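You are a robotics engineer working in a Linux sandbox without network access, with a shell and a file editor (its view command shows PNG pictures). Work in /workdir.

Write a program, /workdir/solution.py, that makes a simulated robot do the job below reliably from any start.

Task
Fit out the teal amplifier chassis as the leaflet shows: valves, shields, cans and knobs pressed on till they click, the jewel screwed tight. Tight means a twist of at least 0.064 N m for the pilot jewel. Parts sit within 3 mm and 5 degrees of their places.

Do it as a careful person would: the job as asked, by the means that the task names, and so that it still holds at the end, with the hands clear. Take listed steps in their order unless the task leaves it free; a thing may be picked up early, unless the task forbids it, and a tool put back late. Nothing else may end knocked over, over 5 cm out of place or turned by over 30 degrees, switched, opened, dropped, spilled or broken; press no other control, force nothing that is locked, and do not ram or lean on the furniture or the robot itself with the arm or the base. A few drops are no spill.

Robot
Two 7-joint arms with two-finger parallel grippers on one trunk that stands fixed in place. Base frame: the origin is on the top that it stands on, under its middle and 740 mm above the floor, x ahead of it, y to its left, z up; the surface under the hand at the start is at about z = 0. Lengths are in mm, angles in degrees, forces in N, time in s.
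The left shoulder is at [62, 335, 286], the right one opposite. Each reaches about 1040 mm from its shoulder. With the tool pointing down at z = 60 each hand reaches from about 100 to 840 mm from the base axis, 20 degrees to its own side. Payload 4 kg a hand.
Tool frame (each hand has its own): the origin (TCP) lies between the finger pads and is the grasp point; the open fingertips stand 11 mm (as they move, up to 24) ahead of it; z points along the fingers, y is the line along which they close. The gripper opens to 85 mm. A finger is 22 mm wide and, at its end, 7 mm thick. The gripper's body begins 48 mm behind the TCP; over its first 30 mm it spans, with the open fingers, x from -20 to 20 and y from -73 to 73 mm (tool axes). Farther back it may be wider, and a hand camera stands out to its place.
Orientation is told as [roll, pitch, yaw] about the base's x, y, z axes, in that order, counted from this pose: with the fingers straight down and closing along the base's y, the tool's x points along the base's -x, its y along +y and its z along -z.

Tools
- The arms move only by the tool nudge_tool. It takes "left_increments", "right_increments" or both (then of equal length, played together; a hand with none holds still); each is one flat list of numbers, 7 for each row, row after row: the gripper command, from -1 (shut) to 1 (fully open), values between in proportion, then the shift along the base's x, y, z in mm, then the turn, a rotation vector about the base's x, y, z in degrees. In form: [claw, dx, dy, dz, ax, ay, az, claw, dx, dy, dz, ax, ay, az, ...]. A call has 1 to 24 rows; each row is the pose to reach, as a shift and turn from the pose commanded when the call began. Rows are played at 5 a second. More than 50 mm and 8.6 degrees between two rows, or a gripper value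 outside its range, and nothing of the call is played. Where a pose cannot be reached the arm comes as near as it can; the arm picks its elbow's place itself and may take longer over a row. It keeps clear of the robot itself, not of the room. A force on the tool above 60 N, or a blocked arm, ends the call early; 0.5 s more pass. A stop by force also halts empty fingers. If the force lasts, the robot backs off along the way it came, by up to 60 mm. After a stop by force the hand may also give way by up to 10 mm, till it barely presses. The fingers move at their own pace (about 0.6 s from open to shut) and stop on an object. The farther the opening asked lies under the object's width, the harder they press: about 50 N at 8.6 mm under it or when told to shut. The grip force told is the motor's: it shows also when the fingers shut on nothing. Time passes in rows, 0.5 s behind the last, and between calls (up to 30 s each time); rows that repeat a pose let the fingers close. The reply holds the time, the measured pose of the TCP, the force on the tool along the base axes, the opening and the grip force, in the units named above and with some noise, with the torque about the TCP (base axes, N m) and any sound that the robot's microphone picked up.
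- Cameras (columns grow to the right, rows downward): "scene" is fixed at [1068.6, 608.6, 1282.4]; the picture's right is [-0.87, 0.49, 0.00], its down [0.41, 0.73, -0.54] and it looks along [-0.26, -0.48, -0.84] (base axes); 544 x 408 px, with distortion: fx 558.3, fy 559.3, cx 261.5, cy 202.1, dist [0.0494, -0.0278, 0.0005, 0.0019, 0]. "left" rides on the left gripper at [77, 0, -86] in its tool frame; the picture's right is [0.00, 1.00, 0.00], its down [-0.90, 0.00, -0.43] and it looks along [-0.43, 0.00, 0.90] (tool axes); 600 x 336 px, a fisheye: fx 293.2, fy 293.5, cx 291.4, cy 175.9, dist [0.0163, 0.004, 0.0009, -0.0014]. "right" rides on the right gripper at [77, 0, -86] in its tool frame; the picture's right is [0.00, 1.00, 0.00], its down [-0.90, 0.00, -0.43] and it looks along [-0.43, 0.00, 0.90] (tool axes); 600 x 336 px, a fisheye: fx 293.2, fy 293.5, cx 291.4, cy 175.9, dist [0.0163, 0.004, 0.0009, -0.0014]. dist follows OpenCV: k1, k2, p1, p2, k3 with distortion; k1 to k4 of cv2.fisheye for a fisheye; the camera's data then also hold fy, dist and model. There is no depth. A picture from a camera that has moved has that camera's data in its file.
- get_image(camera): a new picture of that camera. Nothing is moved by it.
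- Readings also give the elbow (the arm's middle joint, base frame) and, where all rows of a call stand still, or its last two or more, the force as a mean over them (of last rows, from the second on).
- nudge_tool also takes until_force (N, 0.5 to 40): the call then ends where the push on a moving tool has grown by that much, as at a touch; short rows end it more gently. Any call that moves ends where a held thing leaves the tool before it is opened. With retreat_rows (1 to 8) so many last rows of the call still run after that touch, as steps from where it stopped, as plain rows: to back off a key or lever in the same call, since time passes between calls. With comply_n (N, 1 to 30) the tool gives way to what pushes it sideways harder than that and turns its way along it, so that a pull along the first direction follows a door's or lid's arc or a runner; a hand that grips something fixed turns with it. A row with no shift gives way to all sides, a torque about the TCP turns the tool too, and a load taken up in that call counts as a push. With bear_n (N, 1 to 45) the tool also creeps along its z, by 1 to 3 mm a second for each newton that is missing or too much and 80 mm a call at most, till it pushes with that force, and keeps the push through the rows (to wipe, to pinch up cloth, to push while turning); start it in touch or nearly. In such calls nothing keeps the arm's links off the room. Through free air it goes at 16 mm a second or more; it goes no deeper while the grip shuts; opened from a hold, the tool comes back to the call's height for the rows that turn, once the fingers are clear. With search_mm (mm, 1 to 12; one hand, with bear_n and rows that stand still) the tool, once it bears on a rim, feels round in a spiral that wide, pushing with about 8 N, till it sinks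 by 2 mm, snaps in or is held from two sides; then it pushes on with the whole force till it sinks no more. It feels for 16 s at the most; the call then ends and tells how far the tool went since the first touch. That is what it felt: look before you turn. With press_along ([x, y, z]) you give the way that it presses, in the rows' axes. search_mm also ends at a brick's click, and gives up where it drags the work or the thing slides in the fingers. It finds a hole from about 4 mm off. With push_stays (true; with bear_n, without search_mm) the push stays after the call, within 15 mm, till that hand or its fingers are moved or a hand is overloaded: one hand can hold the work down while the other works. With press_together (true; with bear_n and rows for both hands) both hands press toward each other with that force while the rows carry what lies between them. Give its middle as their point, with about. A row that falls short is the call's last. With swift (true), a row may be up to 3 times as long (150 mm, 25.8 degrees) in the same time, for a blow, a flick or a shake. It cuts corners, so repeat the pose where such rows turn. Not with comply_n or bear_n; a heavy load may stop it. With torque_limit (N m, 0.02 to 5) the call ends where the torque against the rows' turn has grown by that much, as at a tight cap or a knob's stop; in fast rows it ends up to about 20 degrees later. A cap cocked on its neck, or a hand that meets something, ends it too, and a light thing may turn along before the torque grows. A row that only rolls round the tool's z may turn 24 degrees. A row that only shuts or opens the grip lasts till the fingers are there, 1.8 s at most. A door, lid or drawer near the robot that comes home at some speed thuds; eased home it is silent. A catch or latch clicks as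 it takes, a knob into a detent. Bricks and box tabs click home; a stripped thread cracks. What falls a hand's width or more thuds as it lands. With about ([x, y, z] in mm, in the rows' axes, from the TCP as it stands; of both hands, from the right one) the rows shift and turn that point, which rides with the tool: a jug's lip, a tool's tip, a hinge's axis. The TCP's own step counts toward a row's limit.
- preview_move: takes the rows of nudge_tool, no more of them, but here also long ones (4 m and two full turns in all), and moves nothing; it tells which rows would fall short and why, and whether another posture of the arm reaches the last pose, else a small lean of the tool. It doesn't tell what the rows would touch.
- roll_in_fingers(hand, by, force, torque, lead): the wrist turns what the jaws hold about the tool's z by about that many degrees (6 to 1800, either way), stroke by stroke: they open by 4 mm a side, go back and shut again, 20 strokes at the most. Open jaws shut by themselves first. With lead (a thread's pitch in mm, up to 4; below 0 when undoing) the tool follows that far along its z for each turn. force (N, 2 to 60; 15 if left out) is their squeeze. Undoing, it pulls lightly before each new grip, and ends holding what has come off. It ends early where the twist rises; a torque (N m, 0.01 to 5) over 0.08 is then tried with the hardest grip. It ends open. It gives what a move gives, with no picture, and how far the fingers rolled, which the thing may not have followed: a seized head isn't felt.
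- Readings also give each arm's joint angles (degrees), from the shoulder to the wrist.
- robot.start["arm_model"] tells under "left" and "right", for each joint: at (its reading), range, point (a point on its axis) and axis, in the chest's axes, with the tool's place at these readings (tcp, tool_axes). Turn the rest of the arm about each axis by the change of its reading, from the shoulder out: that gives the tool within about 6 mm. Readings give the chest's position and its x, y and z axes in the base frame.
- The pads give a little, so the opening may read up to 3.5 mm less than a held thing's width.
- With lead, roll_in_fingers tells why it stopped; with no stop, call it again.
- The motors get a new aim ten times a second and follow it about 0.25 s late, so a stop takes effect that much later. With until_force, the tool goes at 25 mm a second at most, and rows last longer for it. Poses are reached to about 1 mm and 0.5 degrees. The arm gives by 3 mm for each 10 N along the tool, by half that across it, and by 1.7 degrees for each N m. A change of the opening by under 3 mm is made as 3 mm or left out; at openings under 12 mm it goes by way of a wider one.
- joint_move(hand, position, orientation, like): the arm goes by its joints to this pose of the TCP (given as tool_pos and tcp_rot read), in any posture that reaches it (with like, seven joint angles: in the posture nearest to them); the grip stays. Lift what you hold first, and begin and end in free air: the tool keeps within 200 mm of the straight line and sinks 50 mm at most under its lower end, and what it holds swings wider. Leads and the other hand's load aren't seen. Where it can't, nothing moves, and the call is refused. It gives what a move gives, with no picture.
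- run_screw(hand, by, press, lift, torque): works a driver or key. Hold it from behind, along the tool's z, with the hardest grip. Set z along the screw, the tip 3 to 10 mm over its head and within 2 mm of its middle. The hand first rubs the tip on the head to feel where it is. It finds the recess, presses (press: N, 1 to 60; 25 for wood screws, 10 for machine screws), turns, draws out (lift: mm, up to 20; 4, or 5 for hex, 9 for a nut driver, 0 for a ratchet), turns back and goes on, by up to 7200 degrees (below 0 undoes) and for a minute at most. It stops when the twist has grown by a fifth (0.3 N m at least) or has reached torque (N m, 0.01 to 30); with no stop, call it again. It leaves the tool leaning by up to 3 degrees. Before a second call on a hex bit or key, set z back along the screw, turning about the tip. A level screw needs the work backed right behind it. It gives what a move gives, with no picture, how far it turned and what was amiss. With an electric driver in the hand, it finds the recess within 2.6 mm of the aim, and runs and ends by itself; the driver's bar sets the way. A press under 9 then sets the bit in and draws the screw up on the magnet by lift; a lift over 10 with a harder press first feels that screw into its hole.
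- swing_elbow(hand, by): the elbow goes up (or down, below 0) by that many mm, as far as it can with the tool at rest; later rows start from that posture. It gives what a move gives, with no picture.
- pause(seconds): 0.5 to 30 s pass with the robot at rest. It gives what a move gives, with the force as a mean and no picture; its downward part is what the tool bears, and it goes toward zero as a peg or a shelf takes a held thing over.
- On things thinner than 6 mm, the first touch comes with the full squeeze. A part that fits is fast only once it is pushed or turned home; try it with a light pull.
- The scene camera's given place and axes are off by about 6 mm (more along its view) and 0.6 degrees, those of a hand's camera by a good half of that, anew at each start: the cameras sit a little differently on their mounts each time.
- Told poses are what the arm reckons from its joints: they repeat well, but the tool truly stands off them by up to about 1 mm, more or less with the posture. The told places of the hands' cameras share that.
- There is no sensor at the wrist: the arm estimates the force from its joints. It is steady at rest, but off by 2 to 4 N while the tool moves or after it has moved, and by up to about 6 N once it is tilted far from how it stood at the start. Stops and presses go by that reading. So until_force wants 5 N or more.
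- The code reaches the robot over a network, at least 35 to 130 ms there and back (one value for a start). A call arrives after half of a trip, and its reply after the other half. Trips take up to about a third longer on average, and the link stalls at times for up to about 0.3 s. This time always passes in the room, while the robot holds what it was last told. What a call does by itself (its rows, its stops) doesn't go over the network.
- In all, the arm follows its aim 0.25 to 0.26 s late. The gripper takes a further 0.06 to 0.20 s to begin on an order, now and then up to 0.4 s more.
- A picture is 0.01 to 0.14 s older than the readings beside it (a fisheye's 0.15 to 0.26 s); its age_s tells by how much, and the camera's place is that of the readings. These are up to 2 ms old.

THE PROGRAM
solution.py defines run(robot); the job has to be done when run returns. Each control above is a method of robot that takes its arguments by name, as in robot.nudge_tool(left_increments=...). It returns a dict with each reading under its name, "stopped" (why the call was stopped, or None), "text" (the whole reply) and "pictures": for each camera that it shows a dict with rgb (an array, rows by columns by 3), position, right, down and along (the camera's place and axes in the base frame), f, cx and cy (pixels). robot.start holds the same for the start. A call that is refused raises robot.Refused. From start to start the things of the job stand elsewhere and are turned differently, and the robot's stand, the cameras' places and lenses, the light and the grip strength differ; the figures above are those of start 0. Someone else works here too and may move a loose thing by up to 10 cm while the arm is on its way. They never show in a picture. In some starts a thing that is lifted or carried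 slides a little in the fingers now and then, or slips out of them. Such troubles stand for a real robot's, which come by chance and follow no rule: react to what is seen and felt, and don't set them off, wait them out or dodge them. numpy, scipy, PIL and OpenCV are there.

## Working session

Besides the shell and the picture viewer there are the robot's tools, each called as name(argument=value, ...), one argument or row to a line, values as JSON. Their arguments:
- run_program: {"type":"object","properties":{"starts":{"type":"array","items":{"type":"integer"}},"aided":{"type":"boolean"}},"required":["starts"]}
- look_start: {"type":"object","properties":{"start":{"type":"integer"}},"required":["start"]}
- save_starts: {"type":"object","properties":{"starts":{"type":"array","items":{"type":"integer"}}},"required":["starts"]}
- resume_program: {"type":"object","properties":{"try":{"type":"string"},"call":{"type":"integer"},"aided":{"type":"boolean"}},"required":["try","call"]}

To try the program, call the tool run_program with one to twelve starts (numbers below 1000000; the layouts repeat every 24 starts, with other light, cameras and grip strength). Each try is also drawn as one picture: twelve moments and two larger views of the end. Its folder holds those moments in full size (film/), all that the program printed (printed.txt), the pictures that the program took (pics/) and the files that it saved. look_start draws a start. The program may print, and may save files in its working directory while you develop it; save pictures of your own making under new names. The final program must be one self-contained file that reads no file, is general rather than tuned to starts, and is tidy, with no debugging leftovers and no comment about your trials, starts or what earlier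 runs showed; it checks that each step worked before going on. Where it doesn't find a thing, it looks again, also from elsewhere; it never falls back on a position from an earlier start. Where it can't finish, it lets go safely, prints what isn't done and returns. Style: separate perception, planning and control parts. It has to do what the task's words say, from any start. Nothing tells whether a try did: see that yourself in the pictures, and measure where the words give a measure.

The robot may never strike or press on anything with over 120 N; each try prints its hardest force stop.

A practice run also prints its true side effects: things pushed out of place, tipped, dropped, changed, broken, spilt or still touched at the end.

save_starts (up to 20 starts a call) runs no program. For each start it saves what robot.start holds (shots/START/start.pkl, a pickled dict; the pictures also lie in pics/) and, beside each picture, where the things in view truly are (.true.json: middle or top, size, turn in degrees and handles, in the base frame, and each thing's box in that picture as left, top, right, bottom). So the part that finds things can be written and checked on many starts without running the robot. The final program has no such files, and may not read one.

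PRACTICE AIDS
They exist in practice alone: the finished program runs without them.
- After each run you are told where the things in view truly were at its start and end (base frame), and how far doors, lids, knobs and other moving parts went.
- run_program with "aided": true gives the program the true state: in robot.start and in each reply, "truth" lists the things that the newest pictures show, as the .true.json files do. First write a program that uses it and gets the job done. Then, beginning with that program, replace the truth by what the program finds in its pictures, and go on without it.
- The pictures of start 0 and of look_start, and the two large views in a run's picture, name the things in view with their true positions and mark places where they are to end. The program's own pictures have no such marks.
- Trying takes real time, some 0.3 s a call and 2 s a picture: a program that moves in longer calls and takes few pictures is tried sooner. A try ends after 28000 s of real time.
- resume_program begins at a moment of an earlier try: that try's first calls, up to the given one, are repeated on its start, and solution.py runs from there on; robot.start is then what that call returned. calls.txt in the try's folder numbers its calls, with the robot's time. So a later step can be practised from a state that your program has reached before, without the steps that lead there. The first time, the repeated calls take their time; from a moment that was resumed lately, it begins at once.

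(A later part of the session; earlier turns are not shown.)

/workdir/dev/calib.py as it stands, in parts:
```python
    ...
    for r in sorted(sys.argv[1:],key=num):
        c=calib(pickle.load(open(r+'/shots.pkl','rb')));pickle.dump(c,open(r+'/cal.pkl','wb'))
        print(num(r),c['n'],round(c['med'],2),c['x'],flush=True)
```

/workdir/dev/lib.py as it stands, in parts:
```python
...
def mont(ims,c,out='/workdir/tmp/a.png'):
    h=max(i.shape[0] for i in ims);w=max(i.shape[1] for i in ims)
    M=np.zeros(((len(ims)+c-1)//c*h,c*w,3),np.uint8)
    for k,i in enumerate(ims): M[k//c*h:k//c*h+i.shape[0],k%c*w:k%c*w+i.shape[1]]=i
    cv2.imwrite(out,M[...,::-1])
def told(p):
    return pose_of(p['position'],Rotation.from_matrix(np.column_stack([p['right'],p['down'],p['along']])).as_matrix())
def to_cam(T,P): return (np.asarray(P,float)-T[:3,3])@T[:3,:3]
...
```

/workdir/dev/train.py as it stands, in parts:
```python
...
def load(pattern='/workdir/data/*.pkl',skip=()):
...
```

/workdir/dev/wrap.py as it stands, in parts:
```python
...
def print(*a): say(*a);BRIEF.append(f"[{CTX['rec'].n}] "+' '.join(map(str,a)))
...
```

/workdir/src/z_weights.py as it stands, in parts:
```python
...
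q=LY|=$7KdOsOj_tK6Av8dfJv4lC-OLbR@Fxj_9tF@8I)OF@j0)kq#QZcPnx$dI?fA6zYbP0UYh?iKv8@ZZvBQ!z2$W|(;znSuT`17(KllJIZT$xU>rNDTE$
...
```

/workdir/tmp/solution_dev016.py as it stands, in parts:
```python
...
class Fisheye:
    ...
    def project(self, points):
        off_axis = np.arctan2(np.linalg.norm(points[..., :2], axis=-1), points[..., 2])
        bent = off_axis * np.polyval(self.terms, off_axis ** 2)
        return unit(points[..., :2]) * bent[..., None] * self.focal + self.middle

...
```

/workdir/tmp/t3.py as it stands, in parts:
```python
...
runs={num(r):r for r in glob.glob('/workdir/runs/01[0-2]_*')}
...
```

```bash
cd /workdir && cat dev/train.py dev/net.py dev/tr.sh dev/export.py dev/collect.py build.py; ls -la data | head -40; cat runs/025_start25/trace.txt | cut -c1-260 | head -70
```

```text
"""train.py out.pkl steps [init.pkl] [lr] [threads] [qat]"""
from net import *
import pickle,sys,time,threading
N=160;BATCH=16
def load(pattern='/workdir/data/*.pkl',skip=()):
    D=[];A=[];Wt=[]
    for f in sorted(glob.glob(pattern)):
        if any(f.endswith(s) for s in skip): continue
        for s in pickle.load(open(f,'rb')):
            t=s[2];ids=cv2.imdecode(s[1],0);cnt=np.bincount(ids.ravel(),minlength=256)
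            for j in range(3,len(t)):
                k=int(t[j,0]);d=t[j,6]
                if d>520 or cnt[j]<40 or not(0<t[j,1]<600 and 0<t[j,2]<336): continue
                w=(1.5,1.2,1.2,1.5,.8,1,2.5,.15,.25,.25,.6,.08,.1,.08)[k-1]*min(1,(260/d)**2)
                if t.shape[1]>8: w*=t[j,8]
                A.append((len(D),j));Wt.append(w)
            D.append(s)
    return D,A,np.cumsum(Wt)/np.sum(Wt)
def sample(data,rng):
    D,A,cum=data;i,j=A[min(np.searchsorted(cum,rng.random()),len(A)-1)];jp,pn,t=D[i][:3];rgb=cv2.imdecode(jp,cv2.IMREAD_COLOR_RGB);ids=cv2.imdecode(pn,0)
    c=t[j,1:3]+0;s=min(np.exp(rng.uniform(np.log(.9),np.log(1.95)))*t[j,6]/293,rng.uniform(1.2,1.5))
    if rng.random()<.15: c=rng.uniform([30,30],[570,300]);s=rng.uniform(.7,1.4)
    c=c+rng.uniform(-42,42,2)/s;c=np.clip(c,[40/s,40/s],[600-40/s,336-40/s])
    a=rng.uniform(0,2*np.pi) if rng.random()<.7 else rng.integers(4)*np.pi/2
    R=np.array([[np.cos(a),-np.sin(a)],[np.sin(a),np.cos(a)]])@np.diag([1,rng.choice([-1,1])])
    M=np.column_stack([R*s,(N-1)/2-s*R@c])
    if s<.8: rgb=cv2.GaussianBlur(rgb,(0,0),.35/s)
    im=cv2.warpAffine(rgb,M,(N,N),flags=cv2.INTER_LINEAR).astype('f4')/255
    I=cv2.warpAffine(ids,M,(N,N),flags=cv2.INTER_NEAREST,borderValue=255)
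    if rng.random()<.25: im=cv2.GaussianBlur(im,(0,0),rng.uniform(.4,1.1))
    g=im.mean(-1,keepdims=True);im=np.maximum(g+(im-g)*np.float32(rng.uniform(.8,1.2)),0)
    im=im**np.float32(np.exp(rng.normal(0,.12)))*np.exp(rng.normal(0,.2)+rng.normal(0,.06,3)).astype('f4')
    if rng.random()<.3: im*=np.exp(cv2.resize(rng.normal(-.1,.3,(4,4)).astype('f4'),(N,N),interpolation=cv2.INTER_CUBIC))[...,None]
    if rng.random()<.3: im+=rng.standard_normal((N,N,3),'f4')*np.float32(rng.uniform(0,.02))
    im=(np.sqrt(np.clip(im,0,1))-np.float32(.6))*4
    cls=np.zeros(256,int);cls[:len(t)]=t[:,0];sub=np.stack([I[::2,::2],I[::2,1::2],I[1::2,::2],I[1::2,1::2]]).reshape(4,-1)
    valid=(sub!=255).all(0);C=cls[sub];top=sub.max(0);fg=np.flatnonzero(valid&(top>2)&((sub==top).sum(0)>=2));k=top[fg]
    px=np.column_stack([fg%(N//2),fg//(N//2)])*2+.5
    tgt=np.column_stack([t[k,5],(t[k,1:3]@M[:,:2].T+M[:,2]-px)/16,t[k,3:5]@R.T]).astype('f4')
    ppm=s*293/np.maximum(t[:,6],1);wi=np.clip(ppm/.8,0,1)**2;area=np.bincount(k,minlength=len(t))
    wr=(wi[k]*np.minimum(12/np.sqrt(area[k]),2)).astype('f4')
    return im,C,valid,fg,tgt,wr,(cls[k]<=7)|(cls[k]==14)
def loss(o,C,valid,fg,tgt,wr,hasaxis):
    o=o.reshape(-1,o.shape[-1]);z=o[:,:NCLS]-o[:,:NCLS].max(1,keepdims=True);e=np.exp(z);S=e.sum(1,keepdims=True);p=e/S;n=np.arange(len(o))
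    w=valid*np.where((C>14).any(0),np.float32(.3),np.float32(1));ce=((np.log(S[:,0])-z[n,C].mean(0))*w).sum()
    for c in C: p[n,c]-=.25
    d=np.zeros_like(o);d[:,:NCLS]=p*w[:,None];r=o[fg,NCLS:]-tgt
    no=np.sqrt((r[:,1:3]**2).sum(1)+.01);na=np.sqrt((r[:,[0,3,4]]**2).sum(1)+.25);g=np.empty_like(r)
    g[:,1:3]=r[:,1:3]/no[:,None]*1.0;g[:,[0,3,4]]=r[:,[0,3,4]]*(hasaxis/na)[:,None]*1.5;d[fg,NCLS:]=g*wr[:,None]
    return d/1000,np.array([ce/1000,(np.hypot(r[:,1],r[:,2])*wr).sum()*16,wr.sum(),(np.linalg.norm(r[:,[0,3,4]],axis=1)*wr*hasaxis).sum(),(wr*hasaxis).sum()])
def ns(g):
    x=g/(np.linalg.norm(g)+1e-12)
    for _ in range(5): a=x.T@x;x=3.4445*x+x@(-4.775*a+2.0315*a@a)
    return x
def steps_of(W): return [np.sqrt((w**2).mean())/(5 if 0<k<len(W)-4 else 24) for k,w in enumerate(W)]
def quant(W): return [(np.clip(np.round(w/q),-127,127)*q).astype('f4') for w,q in zip(W,steps_of(W))]
if __name__=='__main__':
    a=sys.argv+[None]*6;out,steps=a[1],int(a[2]);W,B=pickle.load(open(a[3],'rb')) if a[3] and a[3]!='-' else init();LR=float(a[4] or .015);NT=int(a[5] or 2);QAT=float(a[6] or 0)
    data=load(skip=os.environ.get('SKIP','').split());print(len(data[0]),len(data[1]),flush=True)
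    rngs=[np.random.default_rng() for _ in range(NT)];P=W+B;m=[p*0 for p in P];v=[p*0 for p in P];tot=0;t0=time.time();gn=None
    for it in range(1,steps+1):
        net=Net(quant(W) if it>steps*(1-QAT) else W,B);res=[None]*NT
        def work(q):
            G=net.grads();st=0
            for _ in range(BATCH//NT):
                s=sample(data,rngs[q]);keep=[];o=net.forward(s[0],keep);d,l=loss(o,*s[1:]);net.backward(keep,d.reshape(o.shape),G);st=st+l
            res[q]=(G,st)
        th=[threading.Thread(target=work,args=(q,)) for q in range(1,NT)];[t.start() for t in th];work(0);[t.join() for t in th]
        tot=tot+sum(r[1] for r in res);f=min(it/100,1,(1-(it-1)/steps)/.7+.01)
        G=[np.bincount(IDX[k].ravel(),sum(r[0][0][k] for r in res).ravel()).reshape(W[k].shape).astype('f4') for k in range(len(W))]+[sum(r[0][1][k] for r in res).reshape(-1,4).sum(1) for k in range(len(W))]
        n=np.sqrt(sum((g**2).sum() for g in G));gn=n if gn is None else gn;clip=np.float32(min(1,2*gn/n));gn=.98*gn+.02*min(n,2*gn)
        for k,(p,g) in enumerate(zip(P,G)):
            g=g*clip
            if 0<k<len(W)-4:
                m[k]=.92*m[k]+g;u=ns((g+.92*m[k]).ravel()[IDX[k]].reshape(-1,p.shape[-1]*4))
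                p*=np.float32(1-LR*f*.025);p-=np.float32(LR*f)*u.reshape(p.shape+(4,))[...,0]
            else:
                m[k]=.9*m[k]+.1*g;v[k]=.99*v[k]+.01*g*g;p-=(LR*f*.5*(m[k]/(1-.9**it))/(np.sqrt(v[k]/(1-.99**it))+1e-8)).astype('f4')
        if it%250==0 or it==steps or it==20:
            k=250 if it>20 else 20;print(it,int(time.time()-t0),'ce %.4f off %.2f axis %.3f'%(tot[0]/k/BATCH,tot[1]/tot[2],tot[3]/tot[4]),flush=True);tot=0
            pickle.dump((quant(W) if it==steps and QAT else W,B),open(out,'wb'))
"""p4-equivariant U-net with hand-written backward pass (one crop at a time, padded flat layout)"""
import os;os.environ['OPENBLAS_NUM_THREADS']='1'
import numpy as np,ctypes,glob,cv2
cv2.setNumThreads(0)
_l=ctypes.CDLL(glob.glob(os.path.dirname(np.__file__)+'/../numpy.libs/libscipy_openblas*')[0])
_g=_l.scipy_cblas_sgemm64_;_I=ctypes.c_int64;_P=ctypes.c_void_p;_F=ctypes.c_float
_g.argtypes=[ctypes.c_int]*3+[_I]*3+[_F,_P,_I,_P,_I,_F,_P,_I];_g.restype=None
def conv(x,w,y,beta):
    """y[interior] = conv3x3(x) (+y); x,y padded (H+2,W+2,C) with one spare row; borders of y get garbage"""
    H,W,C=x.shape;O=w.shape[-1];n=(H-3)*W-2;px,pw,py=x.ctypes.data,w.ctypes.data,y.ctypes.data
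    m=(n+2)//3;B=max(8,min(m,900000//(3*C*O)))
    for s in range(0,m,B):
        k=min(B,m-s)
        for ph in range(3):
            for r in range(3): _g(101,111,111,k,O,3*C,1.,px+4*C*(r*W+ph+3*s),3*C,pw+4*r*3*C*O,O,1. if r or beta else 0.,py+4*O*(W+1+ph+3*s),3*O)
def wgrad(x,dy,dw):
    H,W,C=x.shape;O=dw.shape[-1];n=(H-3)*W-2;px,pw,py=x.ctypes.data,dw.ctypes.data,dy.ctypes.data
    m=(n+2)//3;B=max(8,min(m,900000//(3*C*O)))
    for s in range(0,m,B):
        k=min(B,m-s)
        for ph in range(3):
            for r in range(3): _g(101,112,111,3*C,O,k,1.,px+4*C*(r*W+ph+3*s),3*C,py+4*O*(W+1+ph+3*s),3*O,1.,pw+4*r*3*C*O,O)

NCLS=17
OPS=(('r',8),('d',12),('r',12),('d',16),('r',16),('d',20),('r',20),('r',20),('u',16),('r',16),('u',12),('r',12),('u',8),('r',8),('r',8))
def expand(w):
    """free [k,k,I,G,O] -> [k,k,I*G,O*4]"""
    return np.stack([np.rot90(np.roll(w,r,3),r) for r in range(4)],-1).reshape(w.shape[0],w.shape[1],-1,w.shape[-1]*4)
def shapes():
    S=[(4,4,3,1,8)];c=8
    for op,o in OPS: S.append((3,3,c,4,o));c=o
    return S+[(1,1,c,4,NCLS+3) for c in(20,16,12,8)]
# head: fields 0..NCLS-1 logits, NCLS axis z, NCLS+1 offset vector, NCLS+2 axis vector
HEAD=np.zeros((NCLS+3,4,NCLS+5),'f4')
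for i in range(NCLS+1): HEAD[i,:,i]=.25
for j in range(2): HEAD[NCLS+1+j,:,NCLS+1+2*j]=[.5,0,-.5,0];HEAD[NCLS+1+j,:,NCLS+2+2*j]=[0,-.5,0,.5]
HEAD=HEAD.reshape(-1,NCLS+5)
IDX=[expand(np.arange(np.prod(s)).reshape(s)) for s in shapes()]
def init(seed=0):
    rng=np.random.default_rng(seed);W=[]
    for s,op in zip(shapes(),'s'+''.join(o for o,_ in OPS)+'hhhh'):
        W.append((rng.normal(size=s)*np.sqrt(2/np.prod(s[:4]))*{'r':.4,'u':.6,'h':.3}.get(op,1)).astype('f4'))
    return W,[np.zeros(s[-1],'f4') for s in shapes()]
def down(g):
    e,o=g[::2],g[1::2];t=(e+o)*3;t[1:]+=o[:-1];t[0]+=e[0];t[:-1]+=e[1:];t[-1]+=o[-1];return t*np.float32(.25)
class Net:
    def __init__(s,W,B):
        s.W=[np.ascontiguousarray(w.ravel()[i]) for w,i in zip(W,IDX)];s.B=[np.repeat(b,4) for b in B]
        s.WT=[np.ascontiguousarray(w[::-1,::-1].transpose(0,1,3,2)) for w in s.W];s.H=[w[0,0]@HEAD for w in s.W[-4:]];s.hb=s.B[-1]@HEAD
    def grads(s): return [np.zeros_like(w) for w in s.W],[np.zeros_like(b) for b in s.B]
    def forward(s,im,keep=None):
        h,w=im.shape[0]//2,im.shape[1]//2;p=np.pad(im,((1,1),(1,1),(0,0)))
        col=np.lib.stride_tricks.as_strided(p,(h,w,4,12),(2*p.strides[0],2*p.strides[1],p.strides[0],4)).reshape(-1,48)
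        x=(col@s.W[0].reshape(48,-1)+s.B[0]).reshape(h,w,-1);skips=[];tape=[];out=0;R=[]
        for k,(op,_) in enumerate(OPS,1):
            if op=='d':
                skips.append(x);r=np.maximum(x,0);r=r[::2]+r[1::2];a=np.zeros((r.shape[0]+3,r.shape[1]//2+2,r.shape[2]),'f4');a[1:-2,1:-1]=(r[:,::2]+r[:,1::2])*.25
            else:
                a=np.zeros((x.shape[0]+3,x.shape[1]+2,x.shape[2]),'f4');np.maximum(x,0,out=a[1:-2,1:-1])
            y=np.empty(a.shape[:2]+s.B[k].shape,'f4');conv(a,s.W[k],y,0);y=y[1:-2,1:-1]+s.B[k];tape.append((x,a))
            if op=='r': y+=x;x=y
            elif op=='d': x=y
            else:
                r=a[1:-2,1:-1].reshape(-1,a.shape[2]);out=cv2.resize(out+(r@s.H[len(R)]).reshape(y.shape[:2]+(-1,)),None,fx=2,fy=2);R.append(r)
                sk=skips.pop();x=(sk.reshape(y.shape[0],2,y.shape[1],2,-1)+y[:,None,:,None]).reshape(sk.shape)
        r=np.maximum(x,0).reshape(h*w,-1)
        if keep is not None: keep[:]=[col,tape,r,R]
        return (r@s.H[3]+s.hb).reshape(h,w,-1)+out
    def backward(s,keep,do,G):
        col,tape,r,R=keep;GW,GB=G;h,w=do.shape[:2];dout=do;lv=3;do=do.reshape(h*w,-1)
        GW[-1][0,0]+=(r.T@do)@HEAD.T;GB[-1]+=(np.ones(len(do),'f4')@do)@HEAD.T;g=((do@s.H[3].T)*(r>0)).reshape(h,w,-1);skips=[]
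        for k in range(len(OPS),0,-1):
            op=OPS[k-1][0];x,a=tape[k-1];dy=np.zeros(a.shape[:2]+s.B[k].shape,'f4')
            if op=='u':
                skips.append(g);t=g[::2]+g[1::2];dy[1:-2,1:-1]=t[:,::2]+t[:,1::2]
            else: dy[1:-2,1:-1]=g
            wgrad(a,dy,GW[k]);f=dy.reshape(-1,dy.shape[2]);GB[k]+=np.ones(len(f),'f4')@f
            da=np.empty_like(a);conv(dy,s.WT[k],da,0);da=da[1:-2,1:-1]
            if op=='r': g=g+da*(x>0)
            elif op=='u':
                lv-=1;dout=down(down(dout).transpose(1,0,2)).transpose(1,0,2);f=dout.reshape(-1,dout.shape[2])
                GW[lv-4][0,0]+=(R[lv].T@f)@HEAD.T;g=(da+(f@s.H[lv].T).reshape(da.shape))*(x>0)
            else:
                g=((x>0).reshape(da.shape[0],2,da.shape[1],2,-1)*(da*.25)[:,None,:,None]).reshape(x.shape)+skips.pop()
        g=g.reshape(h*w,-1);GW[0]+=(col.T@g).reshape(GW[0].shape);GB[0]+=np.ones(len(g),'f4')@g
def prep(rgb): return (np.sqrt(rgb.astype('f4')/255)-.6)*4
if __name__=='__main__':
    W,B=init();print(sum(w.size for w in W));B=[b+.1 for b in B];n=Net(W,B);im=np.random.randn(32,48,3).astype('f4')
    o=n.forward(im);o2=np.rot90(n.forward(np.ascontiguousarray(np.rot90(im))),-1)
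    print(abs(o[...,:18]-o2[...,:18]).max(),'vec',o[5,5,18:20],o2[5,5,18:20])
    keep=[];d=np.random.randn(*o.shape).astype('f4');n.forward(im,keep);G=n.grads();n.backward(keep,d,G)
    for k in(0,2,6,9,15,16,17,19):
        e=np.random.randn(*W[k].shape).astype('f4')*1e-4;f=lambda s:(Net(W[:k]+[W[k]+s*e]+W[k+1:],B).forward(im)*d).sum(dtype='f8')
        print(k,(f(1)-f(-1))/2,(G[0][k]*e.ravel()[IDX[k]]).sum())
#!/bin/bash
export MALLOC_MMAP_THRESHOLD_=1000000000 MALLOC_TRIM_THRESHOLD_=1000000000 MALLOC_ARENA_MAX=1
cd /workdir; exec nice -n 10 python3 dev/train.py "$@" > "${1%.pkl}.log" 2>&1
"""export.py net.pkl -> src/z_weights.py"""
import sys,pickle,lzma,base64,numpy as np
W,B=pickle.load(open(sys.argv[1],'rb'));fine=len(sys.argv)>2;data=b''
for k,(w,b) in enumerate(zip(W,B)):
    q=np.sqrt((w**2).mean())/(5 if 0<k<len(W)-4 else 24)
    u=np.unique(np.abs(w));d=np.diff(u)
    if len(u)<130: q=d.min()
    elif fine: q=np.abs(w).max()/127
    data+=np.r_[q,b].astype('<f4').tobytes()+np.clip(np.round(w/q),-127,127).astype('i1').tobytes()
t=base64.b85encode(lzma.compress(data,filters=[dict(id=lzma.FILTER_LZMA2,lc=0,lp=0,pb=0,preset=9)])).decode()
open('/workdir/src/z_weights.py','w').write('\n\n# The network\'s weights in steps of a size per layer, packed by LZMA and written in base 85.\nWEIGHTS = """\n'+'\n'.join(t[i:i+120] for i in range(0,len(t),120))+'\n"""\n');print(len(t))
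import pickle,time
def run(robot):
    rng=np.random.default_rng(int(abs(robot.start['pictures']['left']['rgb'][::7,::7].astype(int).sum())))
    arms={s:Arm(robot,s) for s in SHOULDERS}
    truth=robot.start['truth'];ch=truth[0]
    cpose=pose_of([ch['centre'][0],ch['centre'][1],0],turn(UP,ch['yaw']))
    boxes=[(cpose@pose_of(m,np.eye(3)),h) for m,h in CHASSIS_BOXES]+[(pose_of([600,0,0],np.eye(3)),(600,800,12))]
    boxes+=[(pose_of(t['centre'],np.eye(3)),(50,50,50 if t['tilt']<20 and t['size'][2]>30 else 25)) for t in truth[1:]]
    rear=min(560,max(440,np.mean([t['centre'][0] for t in truth[1:]])-130))
    boxes+=[(pose_of([rear-230,0,0],np.eye(3)),(170,320,310)),(pose_of([rear-200,-400,0],np.eye(3)),(170,150,160))]
    obs=Obstacles(boxes);sp=np.vstack(hand_spheres(85.))
    def travel(a,goal):
        for z in (0,190,240,300,380):
            s=shifted(a.aim,UP*max(0,z-a.aim[2,3]));g=shifted(goal,UP*max(0,z-goal[2,3]))
            path=np.concatenate([glide(a.aim,s),glide_within_twist(a.side,s,g,a.twist),glide(g,goal)])
            if obs.gap(path,sp).min()>10 and Posture(a.side,path).reach.max()<733: break
        else: return False
        ok=a.play(list(path)+[goal])
        m=a.miss(goal);P=Posture(a.side,goal)
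        el=np.array(a.reading('elbow'));u=unit(P.wrist-SHOULDERS[a.side])
        sw=angle_between(np.cross(u,el-SHOULDERS[a.side]),np.cross(u,P.elbow-SHOULDERS[a.side]))
        log.append((a.side,ok,np.round(m,1),int(sw),int(P.reach),[int(v) for v in (P.swing,P.bend,P.twist)],[int(v) for v in a.reading('joint angles')],a.reply['time'],a.reply['stopped']))
        if m[0]>3 or m[1]>2: a.aim=a.pose
        return True
    log=[];shots=[]
    park={s:pose_of([400,np.sign(SHOULDERS[s][1])*420,330],turn(UP,np.sign(SHOULDERS[s][1])*70)@TOOL_DOWN) for s in arms}
    arms['right'].play(glide_within_twist('right',arms['right'].aim,park['right'],arms['right'].twist))
    for side,a in arms.items():
        sg=np.sign(SHOULDERS[side][1])
        a.play(glide(a.aim,pose_of([max(a.aim[0,3],rear+40),a.aim[1,3],max(a.aim[2,3],330)],a.aim[:3,:3])))
        mine=[np.array(t['centre']) for t in truth[1:] if t['centre'][1]*sg>0]
        targets=[apply(cpose,[[x,0,60]])[0] for x in (-110,-70,0,0,70,110)]+[mine[i%len(mine)] for i in rng.permutation(16)[:14]]
        views=[]
        for k,t in enumerate(targets):
            n=200;az=rng.uniform(0,2*np.pi,n);ti=np.radians(rng.uniform(0,48,n))
            d=np.stack([np.sin(ti)*np.cos(az),np.sin(ti)*np.sin(az),np.cos(ti)],-1)
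            T=camera_aimed(t+rng.normal(0,15,(n,3))*[1,1,0],d,rng.uniform(170,215,n)+rng.choice([0,0,30,70,120]),rng.uniform(-180,180,n))
            good=np.flatnonzero((Posture(side,T).ease>3)&(obs.gap(T,sp)>14)&(angle_between(T[:,:3,2],-UP)<50))
            if len(good): views.append(T[good[0]])
        while views:
            cost=[np.linalg.norm(v[:3,3]-a.aim[:3,3])/40+abs(Posture(side,v).twist-a.twist)/7.5 for v in views]
            v=views.pop(int(np.argmin(cost)));a.opening=float(rng.choice([85,85,85,60,45,35]))
            if not travel(a,v): continue
            r=robot.get_image(camera=side)
            shots.append(dict(r['pictures'][side],side=side,tool=a.pose,width=a.reading('width'),truth=r['truth'],time=a.reply['time']))
        a.opening=85.
        if side=='left':
            a.play(glide(a.aim,shifted(a.aim,UP*max(0,200-a.aim[2,3]))));travel(a,pose_of([rear+30,420,300],park[side][:3,:3]))
    pickle.dump(shots,open('shots.pkl','wb'));open('log.txt','w').write('\n'.join(map(str,log)))
    print(len(shots))
"""build.py [extra files...]: concatenates src/*.py (and dev extras) into solution.py; -o other target"""
import sys,glob
args=sys.argv[1:];out='/workdir/solution.py'
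if '-o' in args: i=args.index('-o');out=args[i+1];del args[i:i+2]
open(out,'w').write(''.join(open(f).read() for f in sorted(glob.glob('/workdir/src/*.py')))+''.join('\n'+open(f).read() for f in args))
total 94128
drwxr-xr-x  2 agent agent    4096 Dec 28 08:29 .
drwxr-xr-x 11 agent agent    4096 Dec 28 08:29 ..
-rw-r--r--  1 agent agent 4364798 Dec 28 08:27 010_start0.pkl
-rw-r--r--  1 agent agent 4234018 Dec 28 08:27 010_start1.pkl
-rw-r--r--  1 agent agent 3939278 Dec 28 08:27 011_start10.pkl
-rw-r--r--  1 agent agent 3905135 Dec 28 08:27 011_start11.pkl
-rw-r--r--  1 agent agent 4139931 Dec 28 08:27 011_start12.pkl
-rw-r--r--  1 agent agent 4037178 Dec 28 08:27 011_start2.pkl
-rw-r--r--  1 agent agent 3841868 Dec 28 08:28 011_start3.pkl
-rw-r--r--  1 agent agent 4524893 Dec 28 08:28 011_start4.pkl
-rw-r--r--  1 agent agent 3596463 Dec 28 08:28 011_start5.pkl
-rw-r--r--  1 agent agent 3994589 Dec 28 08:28 011_start6.pkl
-rw-r--r--  1 agent agent 3910262 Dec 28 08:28 011_start7.pkl
-rw-r--r--  1 agent agent 4179791 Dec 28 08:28 011_start8.pkl
-rw-r--r--  1 agent agent 3828112 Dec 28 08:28 011_start9.pkl
-rw-r--r--  1 agent agent 3756956 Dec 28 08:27 012_start13.pkl
-rw-r--r--  1 agent agent 3732724 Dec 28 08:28 012_start14.pkl
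-rw-r--r--  1 agent agent 3767206 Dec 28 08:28 012_start15.pkl
-rw-r--r--  1 agent agent 4176298 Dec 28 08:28 012_start16.pkl
-rw-r--r--  1 agent agent 4318078 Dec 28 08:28 012_start17.pkl
-rw-r--r--  1 agent agent 4390453 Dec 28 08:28 012_start18.pkl
-rw-r--r--  1 agent agent 4048851 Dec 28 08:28 012_start19.pkl
-rw-r--r--  1 agent agent 3653350 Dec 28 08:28 012_start20.pkl
-rw-r--r--  1 agent agent 4132489 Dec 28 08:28 012_start21.pkl
-rw-r--r--  1 agent agent 3952152 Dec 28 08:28 012_start22.pkl
-rw-r--r--  1 agent agent 3915392 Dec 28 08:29 012_start23.pkl
[56 t117]   survey 17 0
[90 t203] chassis [564.2, -103.3] 179.7 6 ['cap', 'cap', 'con', 'con', 'con', 'con', 'pil', 'pow', 'pow', 'rec', 'sma', 'sma', 'sma', 'tes', 'tes', 'tes', 'tes', 'tes', 'tes', 'tes', 'tes', 'val', 'val', 'val']
[98 t233] PICK right rectifier valve [699.0, -345.0, 28.0] err [-0.9, -2.2, 0.0] tilt 90/91 sure 3.6 lean 60 grip 30 merit 10.9 -> SEAT
[107 t252]   held err [0.4, -0.3, 1.6] tilt 0/2 | seen foot moved [0.4, 0.0, 0.5] 0 ev 28
[107 t252]   refit True [-0.6, 0.1] 179.6
[110 t256]   held err [0.2, -0.7, 1.4] tilt 0/2 | seen
[110 t256]   refit True [-0.1, -0.5] 179.8
[126 t275]   pushes 3 [-60.0,66.2,70.8]@16/2 [-55.5,66.2,64.6]@14/4 [-55.9,65.8,59.8]@19/4S
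[136 t301] PICK right power valve [390.0, -354.0, 19.0] err [-1.0, -1.9, 0.5] tilt 90/91 sure 3.5 lean 30 grip 60 merit 10.5 -> SEAT
[146 t325]   held err [0.1, -0.6, -2.0] tilt 0/1 | seen foot moved [0.5, -0.0, -0.3] 0 ev 56
[146 t325]   refit True [-0.0, 0.0] 179.8
[148 t328]   held err [0.1, 0.1, -1.7] tilt 0/1 | seen foot moved [1.7, 0.0, -1.8] 1 ev 70
[148 t328]   refit True [-1.3, 0.1] 179.8
[395 t628]   pushes 32 [13.3,65.7,61.2]@15/1 [13.1,65.9,61.4]@16/4 [13.2,66.1,61.6]@15/4 .. [11.7,66.0,61.1]@16/2 [11.6,65.7,61.3]@15/3 [11.8,65.8,61.0]@15/4 [11.6,65.9,61.2]@16/4
[396 t629] power valve: the part did not find the mouth of its mount
[396 t629]   RECOVER []
[400 t642]   held err [-0.9, -0.1, -2.0] tilt 0/1 | seen foot moved [-0.2, 0.0, -0.2] 0 ev 70
[413 t670] PICK right power valve [634.0, -267.0, 59.0] err [0.2, -1.1, -0.5] tilt 0/0 sure 3.3 lean 15 grip 15 merit 12.5 -> SEAT
[425 t699]   held err [0.0, 0.7, -0.2] tilt 1/1 | seen foot moved [-0.5, -0.0, -0.2] 0 ev 21
[425 t699]   refit True [-0.3, 0.4] 179.6
[427 t702]   held err [-0.1, 0.3, 0.3] tilt 0/1 | seen foot moved [-1.2, 0.0, 1.1] 1 ev 61
[427 t702]   refit True [0.2, -0.1] 179.6
[452 t732]   pushes 4 [12.2,63.9,62.8]@15/1 [10.9,66.0,69.0]@17/2 [12.1,63.8,62.9]@16/4 [11.8,63.9,58.0]@22/3S
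[462 t753] PICK left power valve [686.0, 152.0, 30.0] err [-1.3, 0.1, 0.5] tilt 90/91 sure 3.5 lean 33 grip 60 merit 8.3 -> SEAT
[474 t782]   held err [0.2, 0.0, -0.5] tilt 0/1 | seen
[474 t782]   refit True [1.5, -0.7] 179.5
[476 t786]   held err [0.2, -0.5, 0.5] tilt 0/1 | seen
[476 t786]   refit True [0.3, 1.3] 180.0
[502 t817]   pushes 4 [78.0,65.5,62.7]@15/5 [80.0,67.1,69.1]@15/4 [78.1,65.9,63.1]@14/3 [77.9,65.8,58.2]@18/5S
[512 t842] PICK left small valve [438.0, 296.0, 22.0] err [-1.1, -0.2, -0.0] tilt 90/90 sure 3.6 lean 30 grip 60 merit 9.1 -> SEAT
[524 t871]   held err [-0.1, 2.3, 0.0] tilt 0/2 | seen foot moved [1.0, -0.0, -0.5] 0 ev 19
[524 t871]   refit True [-0.7, 0.2] 179.5
[526 t875]   held err [0.7, 2.0, 2.0] tilt 0/2 | seen
[526 t875]   refit True [0.3, -0.5] 179.9
[719 t1111]   pushes 32 [1.8,2.8,67.2]@14/3 [-0.8,3.2,67.1]@16/4 [-0.8,3.3,67.0]@15/1 .. [-0.2,3.0,66.9]@16/2 [0.4,3.2,66.7]@16/1 [-0.2,2.5,66.8]@15/2 [0.6,2.4,66.8]@14/3
[720 t1112] small valve: the part did not find the mouth of its mount
[720 t1112]   RECOVER [('right', None, 'heard: snap')]
[725 t1129]   held err [-2.2, 0.3, 1.1] tilt 0/1 | seen foot moved [1.7, 0.0, -0.4] 0 ev 60
[739 t1170] PICK right small valve [623.0, -267.0, 40.0] err [0.0, 0.0, 0.0] tilt 0/0 sure 1.0 lean 15 grip 15 merit 13.4 -> SEAT
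[749 t1192]   held err [-0.9, -0.7, 0.2] tilt 0/1 | seen foot moved [-0.4, -0.0, -0.5] 0 ev 16
[749 t1192]   refit True [-2.5, 0.7] 179.9
[751 t1196]   held err [-0.8, -0.6, 0.3] tilt 0/1 | seen
[751 t1196]   refit True [0.0, -0.3] 179.5
[766 t1214]   pushes 3 [-1.1,4.1,65.4]@16/3 [0.7,1.4,62.0]@15/3 [0.7,1.4,58.3]@16/2S
[776 t1239] PICK left small valve [537.0, 167.0, 22.0] err [-1.4, -0.2, -0.0] tilt 90/90 sure 3.7 lean 30 grip 60 merit 6.5 -> SEAT
[787 t1270]   held err [-0.2, -0.6, 0.3] tilt 0/1 | seen foot moved [-1.4, 0.0, -0.8] 0 ev 21
[787 t1270]   refit True [2.1, -1.1] 179.7
[789 t1273]   held err [-0.2, -0.8, -0.7] tilt 0/1 | seen
[789 t1273]   refit True [-0.7, 1.3] 179.8
[806 t1294]   pushes 3 [58.0,4.8,64.9]@16/1 [60.8,2.1,57.4]@12/2S [60.8,2.1,57.4]@12/2S
[814 t1310] PICK left small valve [641.0, 369.0, 10.0] err [-2.4, -0.6, 0.0] tilt 90/89 sure 3.5 lean 0 grip 90 merit 5.3 -> ('LIE', [560.0, 109.0, 22.0])
[822 t1325]   held err [-3.3, -0.5, -0.0] tilt 90/89 | seen foot moved [1.3, -0.0, 0.1] 0 ev 62
[835 t1352] PICK right small valve [562.0, 109.0, 22.0] err [-0.8, -1.5, 0.0] tilt 90/89 sure 3.6 lean 30 grip 60 merit 9.1 -> SEAT
[843 t1368]   held err [0.1, -0.0, 0.7] tilt 0/1 | seen
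[843 t1368]   refit True [-0.9, -0.1] 179.9
[845 t1371]   held err [0.2, -0.5, 0.6] tilt 0/1 | seen foot moved [1.8, 0.0, 1.0] 0 ev 37
[845 t1371]   refit False [0.0, 0.0] 179.9
[845 t1371] small valve: the chassis is not where it was
[845 t1371]   RECOVER [('left', None, 'heard: snap'), ('right', None, 'heard: snap')]
[901 t1487]   survey 27 5
[904 t1503]   held err [-0.1, -0.1, -3.9] tilt 90/96 | seen foot moved [-0.4, 0.0, -0.2] 0 ev 34
[975 t1665]   survey 21 5
[983 t1690] PICK right small valve [592.0, 78.0, 22.0] err [-0.5, -1.3, -0.0] tilt 90/89 sure 3.5 lean 30 grip 60 merit 9.1 -> SEAT
[991 t1707]   held err [-0.3, -0.2, 0.3] tilt 0/1 | seen foot moved [0.5, -0.0, 0.3] 0 ev 20
[991 t1707]   refit True [0.1, 0.6] 179.9
[993 t1710]   held err [0.1, 0.0, 0.2] tilt 0/1 | seen
[993 t1710]   refit False [-0.0, 0.0] 179.9
[993 t1710] small valve: the chassis is not where it was
[993 t1710]   RECOVER []
[993 t1710] small valve: there is no free way
```

```bash
cd /workdir && cat tmp/t3.py; python3 - <<'E'
import pickle,numpy as np,collections
S=pickle.load(open('tmp/scenes.pkl','rb'))
C=collections.defaultdict(list)
for n in range(24):
    for k,p,a,ok in S[n]:
        C[k].append((int(round(np.degrees(np.arccos(a[2]))/5)*5),int(p[2]//6*6)))
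for k in C: print(k,sorted(collections.Counter(C[k]).items()))
E
cut -c1-200 runs/025_start26/trace.txt | sed -n '1,200p' | grep -v refit | head -40
```

```text
import sys;sys.path.insert(0,'/workdir/dev')
from label import *
np.set_printoptions(suppress=True,precision=1,linewidth=180)
S=pickle.load(open('/workdir/tmp/scenes.pkl','rb'));L=pickle.load(open('/workdir/tmp/leaflet.pkl','rb'));MS=pickle.load(open('/workdir/tmp/matshift.pkl','rb'))
runs={num(r):r for r in glob.glob('/workdir/runs/01[0-2]_*')}
def bench_of(n):
    b=Bench();b.chassis=pickle.load(open(runs[n]+'/cal.pkl','rb'))['chassis'];mat=np.add((640,10),MS[n]);b.board=level_pose(*mat,0)
    b.scenery=[(level_pose(*L[n][:3])@pose_of(np.zeros(3),turn([0,1,0],-27))@pose_of(UP*148.5,np.eye(3)),LEAFLET_HALF),(pose_of([285+MS[n][0],-415+MS[n][1],60],np.eye(3)),(125,105,90))]
    b.loose=[Body(BYNAME[k],np.array(p,float),a) for k,p,a,_ in S[n]]+[q for q in fixed_bodies(b.chassis,mat) if q.kind is LEAD_PLUG]
    return b
if __name__=='__main__':
  print([len(grips_of(k)[0]) for k in PART_KINDS])
  for n in map(int,sys.argv[1:]):
    b=bench_of(n);P=Planner(b);t=time.time();out=[]
    for step in LEAFLET_STEPS:
        for place in step:
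            s=place.kind.name.split()[0][:3]+':'
            for it in range(5):
                ms=[m for m in (P.move_for(p,place) for p in b.loose if p.kind is place.kind) if m]
                if not ms:
                    s+='FAIL'+str([(p.centre.round().tolist(),int(p.tilt)) for p in b.loose if p.kind is place.kind]);b.loose.remove([p for p in b.loose if p.kind is place.kind][0]);break
                m=max(ms,key=lambda m:m.merit);b.loose.remove(m.part)
                g=np.linalg.inv(m.part.frame)@m.grasp
                s+=f"{m.side[0]}{int(angle_between(m.grasp[:3,2],-UP)+.5)}/{int(angle_between(g[:3,2],-UP)+.5)}({m.merit:.0f}){'' if m.final else 'U' if m.goal.tilt<1 else 'L'}"
                if m.final: break
                b.loose.append(m.goal)
            b.fitted.append(place);out.append(s)
    print(n,int(time.time()-t),' '.join(out),flush=True)
small valve [((65, 12), 1), ((70, 12), 1), ((90, 6), 17), ((90, 18), 50), ((95, 12), 1), ((100, 12), 1), ((105, 12), 1)]
valve shield [((0, 42), 1), ((75, 18), 1), ((85, 12), 1), ((90, 12), 17), ((90, 24), 44), ((95, 12), 1), ((95, 24), 1), ((100, 18), 5), ((105, 18), 1)]
power valve [((0, 60), 16), ((75, 18), 1), ((80, 24), 1), ((90, 18), 11), ((90, 30), 9), ((95, 18), 5), ((100, 24), 3), ((105, 24), 2)]
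rectifier valve [((75, 18), 1), ((90, 12), 11), ((90, 24), 6), ((95, 12), 3), ((105, 18), 2), ((110, 24), 1)]
capacitor can [((70, 18), 2), ((75, 18), 1), ((90, 12), 20), ((90, 24), 18), ((95, 18), 1), ((100, 18), 1), ((105, 18), 3), ((105, 24), 1), ((110, 24), 1)]
control knob [((0, 6), 24), ((0, 18), 55), ((10, 12), 1), ((30, 12), 1), ((35, 12), 6), ((40, 12), 1), ((95, 12), 7), ((170, 12), 1)]
pilot jewel [((0, 6), 10), ((0, 18), 13), ((90, 6), 1)]
[56 t114]   survey 17 0
[85 t190] chassis [687.0, 79.3] 178.5 6 ['cap', 'cap', 'con', 'con', 'con', 'con', 'pil', 'pow', 'pow', 'rec', 'sma', 'sma', 'sma', 'tes', 'tes', 'tes', 'tes', 'tes', 'tes', 'tes', 'tes', 'val', 'val'
[94 t228] PICK right rectifier valve [473.0, -108.0, 16.0] err [-0.9, -0.1, -0.0] tilt 90/91 sure 3.4 lean 33 grip 60 merit 4.6 -> SEAT
[103 t245]   held err [-0.2, -0.2, -0.1] tilt 0/3 | seen foot moved [-1.2, 0.0, -0.4] 0 ev 39
[105 t249]   held err [-0.3, -0.3, 0.1] tilt 0/3 | seen foot moved [0.4, 0.0, 0.3] 0 ev 49
[390 t582]   pushes 36 [-55.7,62.7,69.5]@14/4 [-59.3,62.2,68.0]@16/2 [-61.0,59.6,67.0]@24/1 .. [-59.2,63.3,68.2]@15/2 [-59.0,63.8,68.2]@14/3 [-59.0,64.0,68.1]@14/2 [-59.6,62.2,67.9]@15/2
[391 t583] rectifier valve: the part did not find the mouth of its mount
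[391 t583]   RECOVER []
[393 t587]   held err [0.2, 1.2, -0.5] tilt 0/12 | seen foot moved [-0.9, 0.0, -0.6] 0 ev 67
[404 t606] PICK right rectifier valve [735.0, -99.0, 52.0] err [0.0, 0.0, 0.0] tilt 0/0 sure 1.0 lean 30 grip 30 merit 8.6 -> SEAT
[413 t624]   held err [0.3, -0.4, 0.6] tilt 0/0 | seen foot moved [-0.2, 0.0, 0.8] 1 ev 70
[415 t628]   held err [0.8, -0.5, 0.4] tilt 0/1 | seen foot moved [-0.4, 0.0, 0.5] 0 ev 54
[617 t864]   pushes 23 [-56.7,66.3,63.4]@14/4 [-55.8,66.1,63.5]@15/4 [-56.0,66.0,63.5]@15/5 .. [-55.8,66.1,63.4]@14/4 [-57.0,63.6,69.5]@16/5 [-56.6,66.2,63.1]@16/4 [-58.2,66.2,58.3]@16/2S
[626 t887] PICK left power valve [556.0, 263.0, 31.0] err [0.6, 1.4, 0.5] tilt 90/91 sure 3.6 lean 45 grip 45 merit 11.2 -> SEAT
[637 t915]   held err [-0.0, 0.1, 1.4] tilt 0/1 | seen
[639 t918]   held err [-0.3, 0.3, 1.0] tilt 0/1 | seen foot moved [0.2, 0.0, 0.1] 0 ev 33
[657 t940]   pushes 3 [7.0,67.4,70.5]@15/4 [13.3,67.0,64.5]@14/3 [12.8,67.3,59.5]@17/4S
[674 t976] PICK right power valve [754.0, -368.0, 19.0] err [-1.0, 0.4, 0.5] tilt 90/91 sure 3.5 lean 15 grip 105 merit 7.1 -> ('LIE', [600.0, -104.0, 30.0])
[684 t998]   held err [0.9, -0.8, -1.1] tilt 90/91 | seen foot moved [0.8, 0.0, 0.9] 1 ev 69
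[698 t1027] PICK left power valve [600.0, -102.0, 31.0] err [0.5, 0.5, 0.5] tilt 90/91 sure 3.6 lean 30 grip 60 merit 10.9 -> SEAT
[707 t1044]   held err [0.7, 2.5, 4.8] tilt 0/2 | seen foot moved [0.2, 0.0, 0.3] 0 ev 44
[709 t1047]   held err [0.4, 2.5, 4.4] tilt 0/2 | seen foot moved [1.6, 0.0, 0.7] 0 ev 22
[725 t1065]   pushes 3 [76.1,68.2,73.7]@16/3 [81.0,65.7,67.3]@16/5 [80.9,65.5,62.9]@22/5S
[734 t1082] PICK left small valve [543.0, 398.0, 22.0] err [0.8, 0.7, 0.0] tilt 90/90 sure 3.6 lean 45 grip 45 merit 8.6 -> SEAT
[744 t1106]   held err [-0.2, -0.1, -1.4] tilt 0/1 | seen foot moved [0.2, 0.0, 0.0] 0 ev 23
[746 t1109]   held err [0.1, 0.2, -1.6] tilt 0/1 | seen foot moved [-0.4, -0.0, -0.6] 1 ev 31
[797 t1169]   pushes 8 [-0.5,2.7,60.6]@15/2 [-0.4,2.7,60.6]@14/3 [-0.3,2.3,60.6]@15/4 [-0.1,2.2,60.3]@15/4 [-0.2,1.6,61.0]@14/3 [-0.0,1.8,60.1]@16/4 [-0.1,2.2,56.9]@16/2S [-0.1,2.2,56.9]@16/2S
[804 t1180] PICK left small valve [607.0, 261.0, 22.0] err [-0.4, 0.9, -0.0] tilt 90/90 sure 3.6 lean 45 grip 45 merit 9.0 -> SEAT
[815 t1205]   held err [0.4, 0.4, 1.3] tilt 0/0 | seen foot moved [0.1, -0.0, 0.4] 1 ev 36
[817 t1208]   held err [0.3, 0.1, 0.9] tilt 0/0 | seen foot moved [-0.8, -0.0, 0.2] 0 ev 36
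[832 t1226]   pushes 3 [64.3,1.5,66.1]@16/3 [61.7,2.5,62.3]@14/2 [61.7,2.9,58.8]@15/0S
[890 t1337]   survey 16 4
[890 t1337] small valve: no part is at hand
[890 t1337]   RECOVER [('left', None, 'heard: snap'), ('right', None, 'heard: snap')]
[899 t1365] PICK left small valve [626.0, 79.0, 86.0] err [0.0, 0.0, 0.0] tilt 0/0 sure 1.0 lean 0 grip 0 merit 13.0 -> SEAT
[904 t1376] small valve: the part is not where it was
[904 t1376]   RECOVER []
[915 t1400] PICK left small valve [626.0, 79.0, 86.0] err [0.0, 0.0, 0.0] tilt 0/0 sure 1.0 lean 0 grip 0 merit 13.2 -> SEAT
[925 t1422]   held err [0.7, -0.2, 0.6] tilt 0/0 | seen
[927 t1426]   held err [0.1, 0.8, -0.0] tilt 0/0 | seen
```

```bash
cd /workdir && export OPENBLAS_NUM_THREADS=1 && (timeout 560 python3 tmp/t3.py $(seq 0 11) > tmp/plan_a.txt & timeout 560 python3 tmp/t3.py $(seq 12 23) > tmp/plan_b.txt; wait); cat tmp/plan_a.txt tmp/plan_b.txt | python3 -c "
import sys,re
for l in sys.stdin:
    if l[0]=='[': continue
    w=l.split(' ',2);items=re.findall(r'[a-z]{3}:.*?(?= [a-z]{3}:|$)',w[2].strip())
    bad=[i for i in items if 'FAIL' in i or min(map(int,re.findall(r'\((-?\d+)\)',i)))<4 or i.count('(')>2]
    print(w[0],w[1],'moves',sum(i.count('(') for i in items),' '.join(bad))
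"
```

```text
0 12 moves 23 con:l48/45(3)Ul15/15(13)
1 11 moves 19 
2 9 moves 21 sma:FAIL[([675.0, 452.0, 10.0], 90)]
3 7 moves 19 
4 9 moves 20 
5 8 moves 21 sma:FAIL[([642.0, 407.0, 10.0], 90)]
6 7 moves 19 sma:FAIL[([673.0, 405.0, 10.0], 90)]
7 6 moves 22 
8 11 moves 24 
9 14 moves 25 
10 8 moves 20 
11 8 moves 22 
12 9 moves 20 pil:FAIL[([714.0, -461.0, 11.0], 90)]
13 10 moves 20 
14 11 moves 21 rec:r34/60(3)
15 10 moves 20 
16 9 moves 21 
17 11 moves 21 
18 11 moves 20 val:l33/60(3)
19 7 moves 21 
20 9 moves 19 
21 9 moves 21 pow:r15/90(3)Lr45/45(11) cap:FAIL[([425.0, -370.0, 16.0], 91)]
22 9 moves 21 
23 12 moves 23 
```

```bash
cd /workdir && cat > tmp/t7.py <<'E'
from t3 import *
ims=[]
for n,p in ((2,[675,452,10]),(5,[642,407,10]),(6,[673,405,10]),(12,[714,-461,11]),(21,[425,-370,16]),(14,None)):
    if p is None: p=[c for k,c,a,_ in S[n] if k.startswith('rect')][0]
    sh=pickle.load(open(runs[n]+'/shots.pkl','rb'));best=None
    for s in sh:
        T=told(s);q=to_cam(T,p);uv=LENS.project(q);sc=np.linalg.norm(q)+np.linalg.norm(uv-[300,130])*.8+(1000 if q[2]<0 else 0)
        if best is None or sc<best[0]: best=(sc,s,uv)
    im=best[1]['rgb'].copy();cv2.circle(im,tuple(best[2].astype(int).tolist()),3,(255,255,0));cv2.putText(im,f"{n} {MS[n]}",(3,14),0,.5,(255,255,0));ims.append(im)
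    print(n,MS[n],[(np.round(c),np.round(a,2)) for k,c,a,_ in S[n] if np.linalg.norm(np.subtract(c,p))<70])
mont(ims,2)
E
cd tmp && python3 t7.py
```

```text
2 (50, 50) [(array([675., 452.,  10.]), array([ 1. , -0.1,  0. ]))]
5 (0, 0) [(array([642., 407.,  10.]), array([-1. , -0.2,  0. ]))]
6 (0, 0) [(array([673., 405.,  10.]), array([-1., -0.,  0.]))]
12 (-50, -50) [(array([ 760., -444.,   13.]), array([ 1., -0.,  0.])), (array([ 714., -461.,   11.]), array([-1.,  0.,  0.]))]
21 (0, -50) [(array([ 425., -370.,   16.]), array([ 0.5, -0.9, -0. ]))]
14 (-50, -50) [(array([ 722., -326.,   28.]), array([ 0.7,  0.7, -0. ]))]
```

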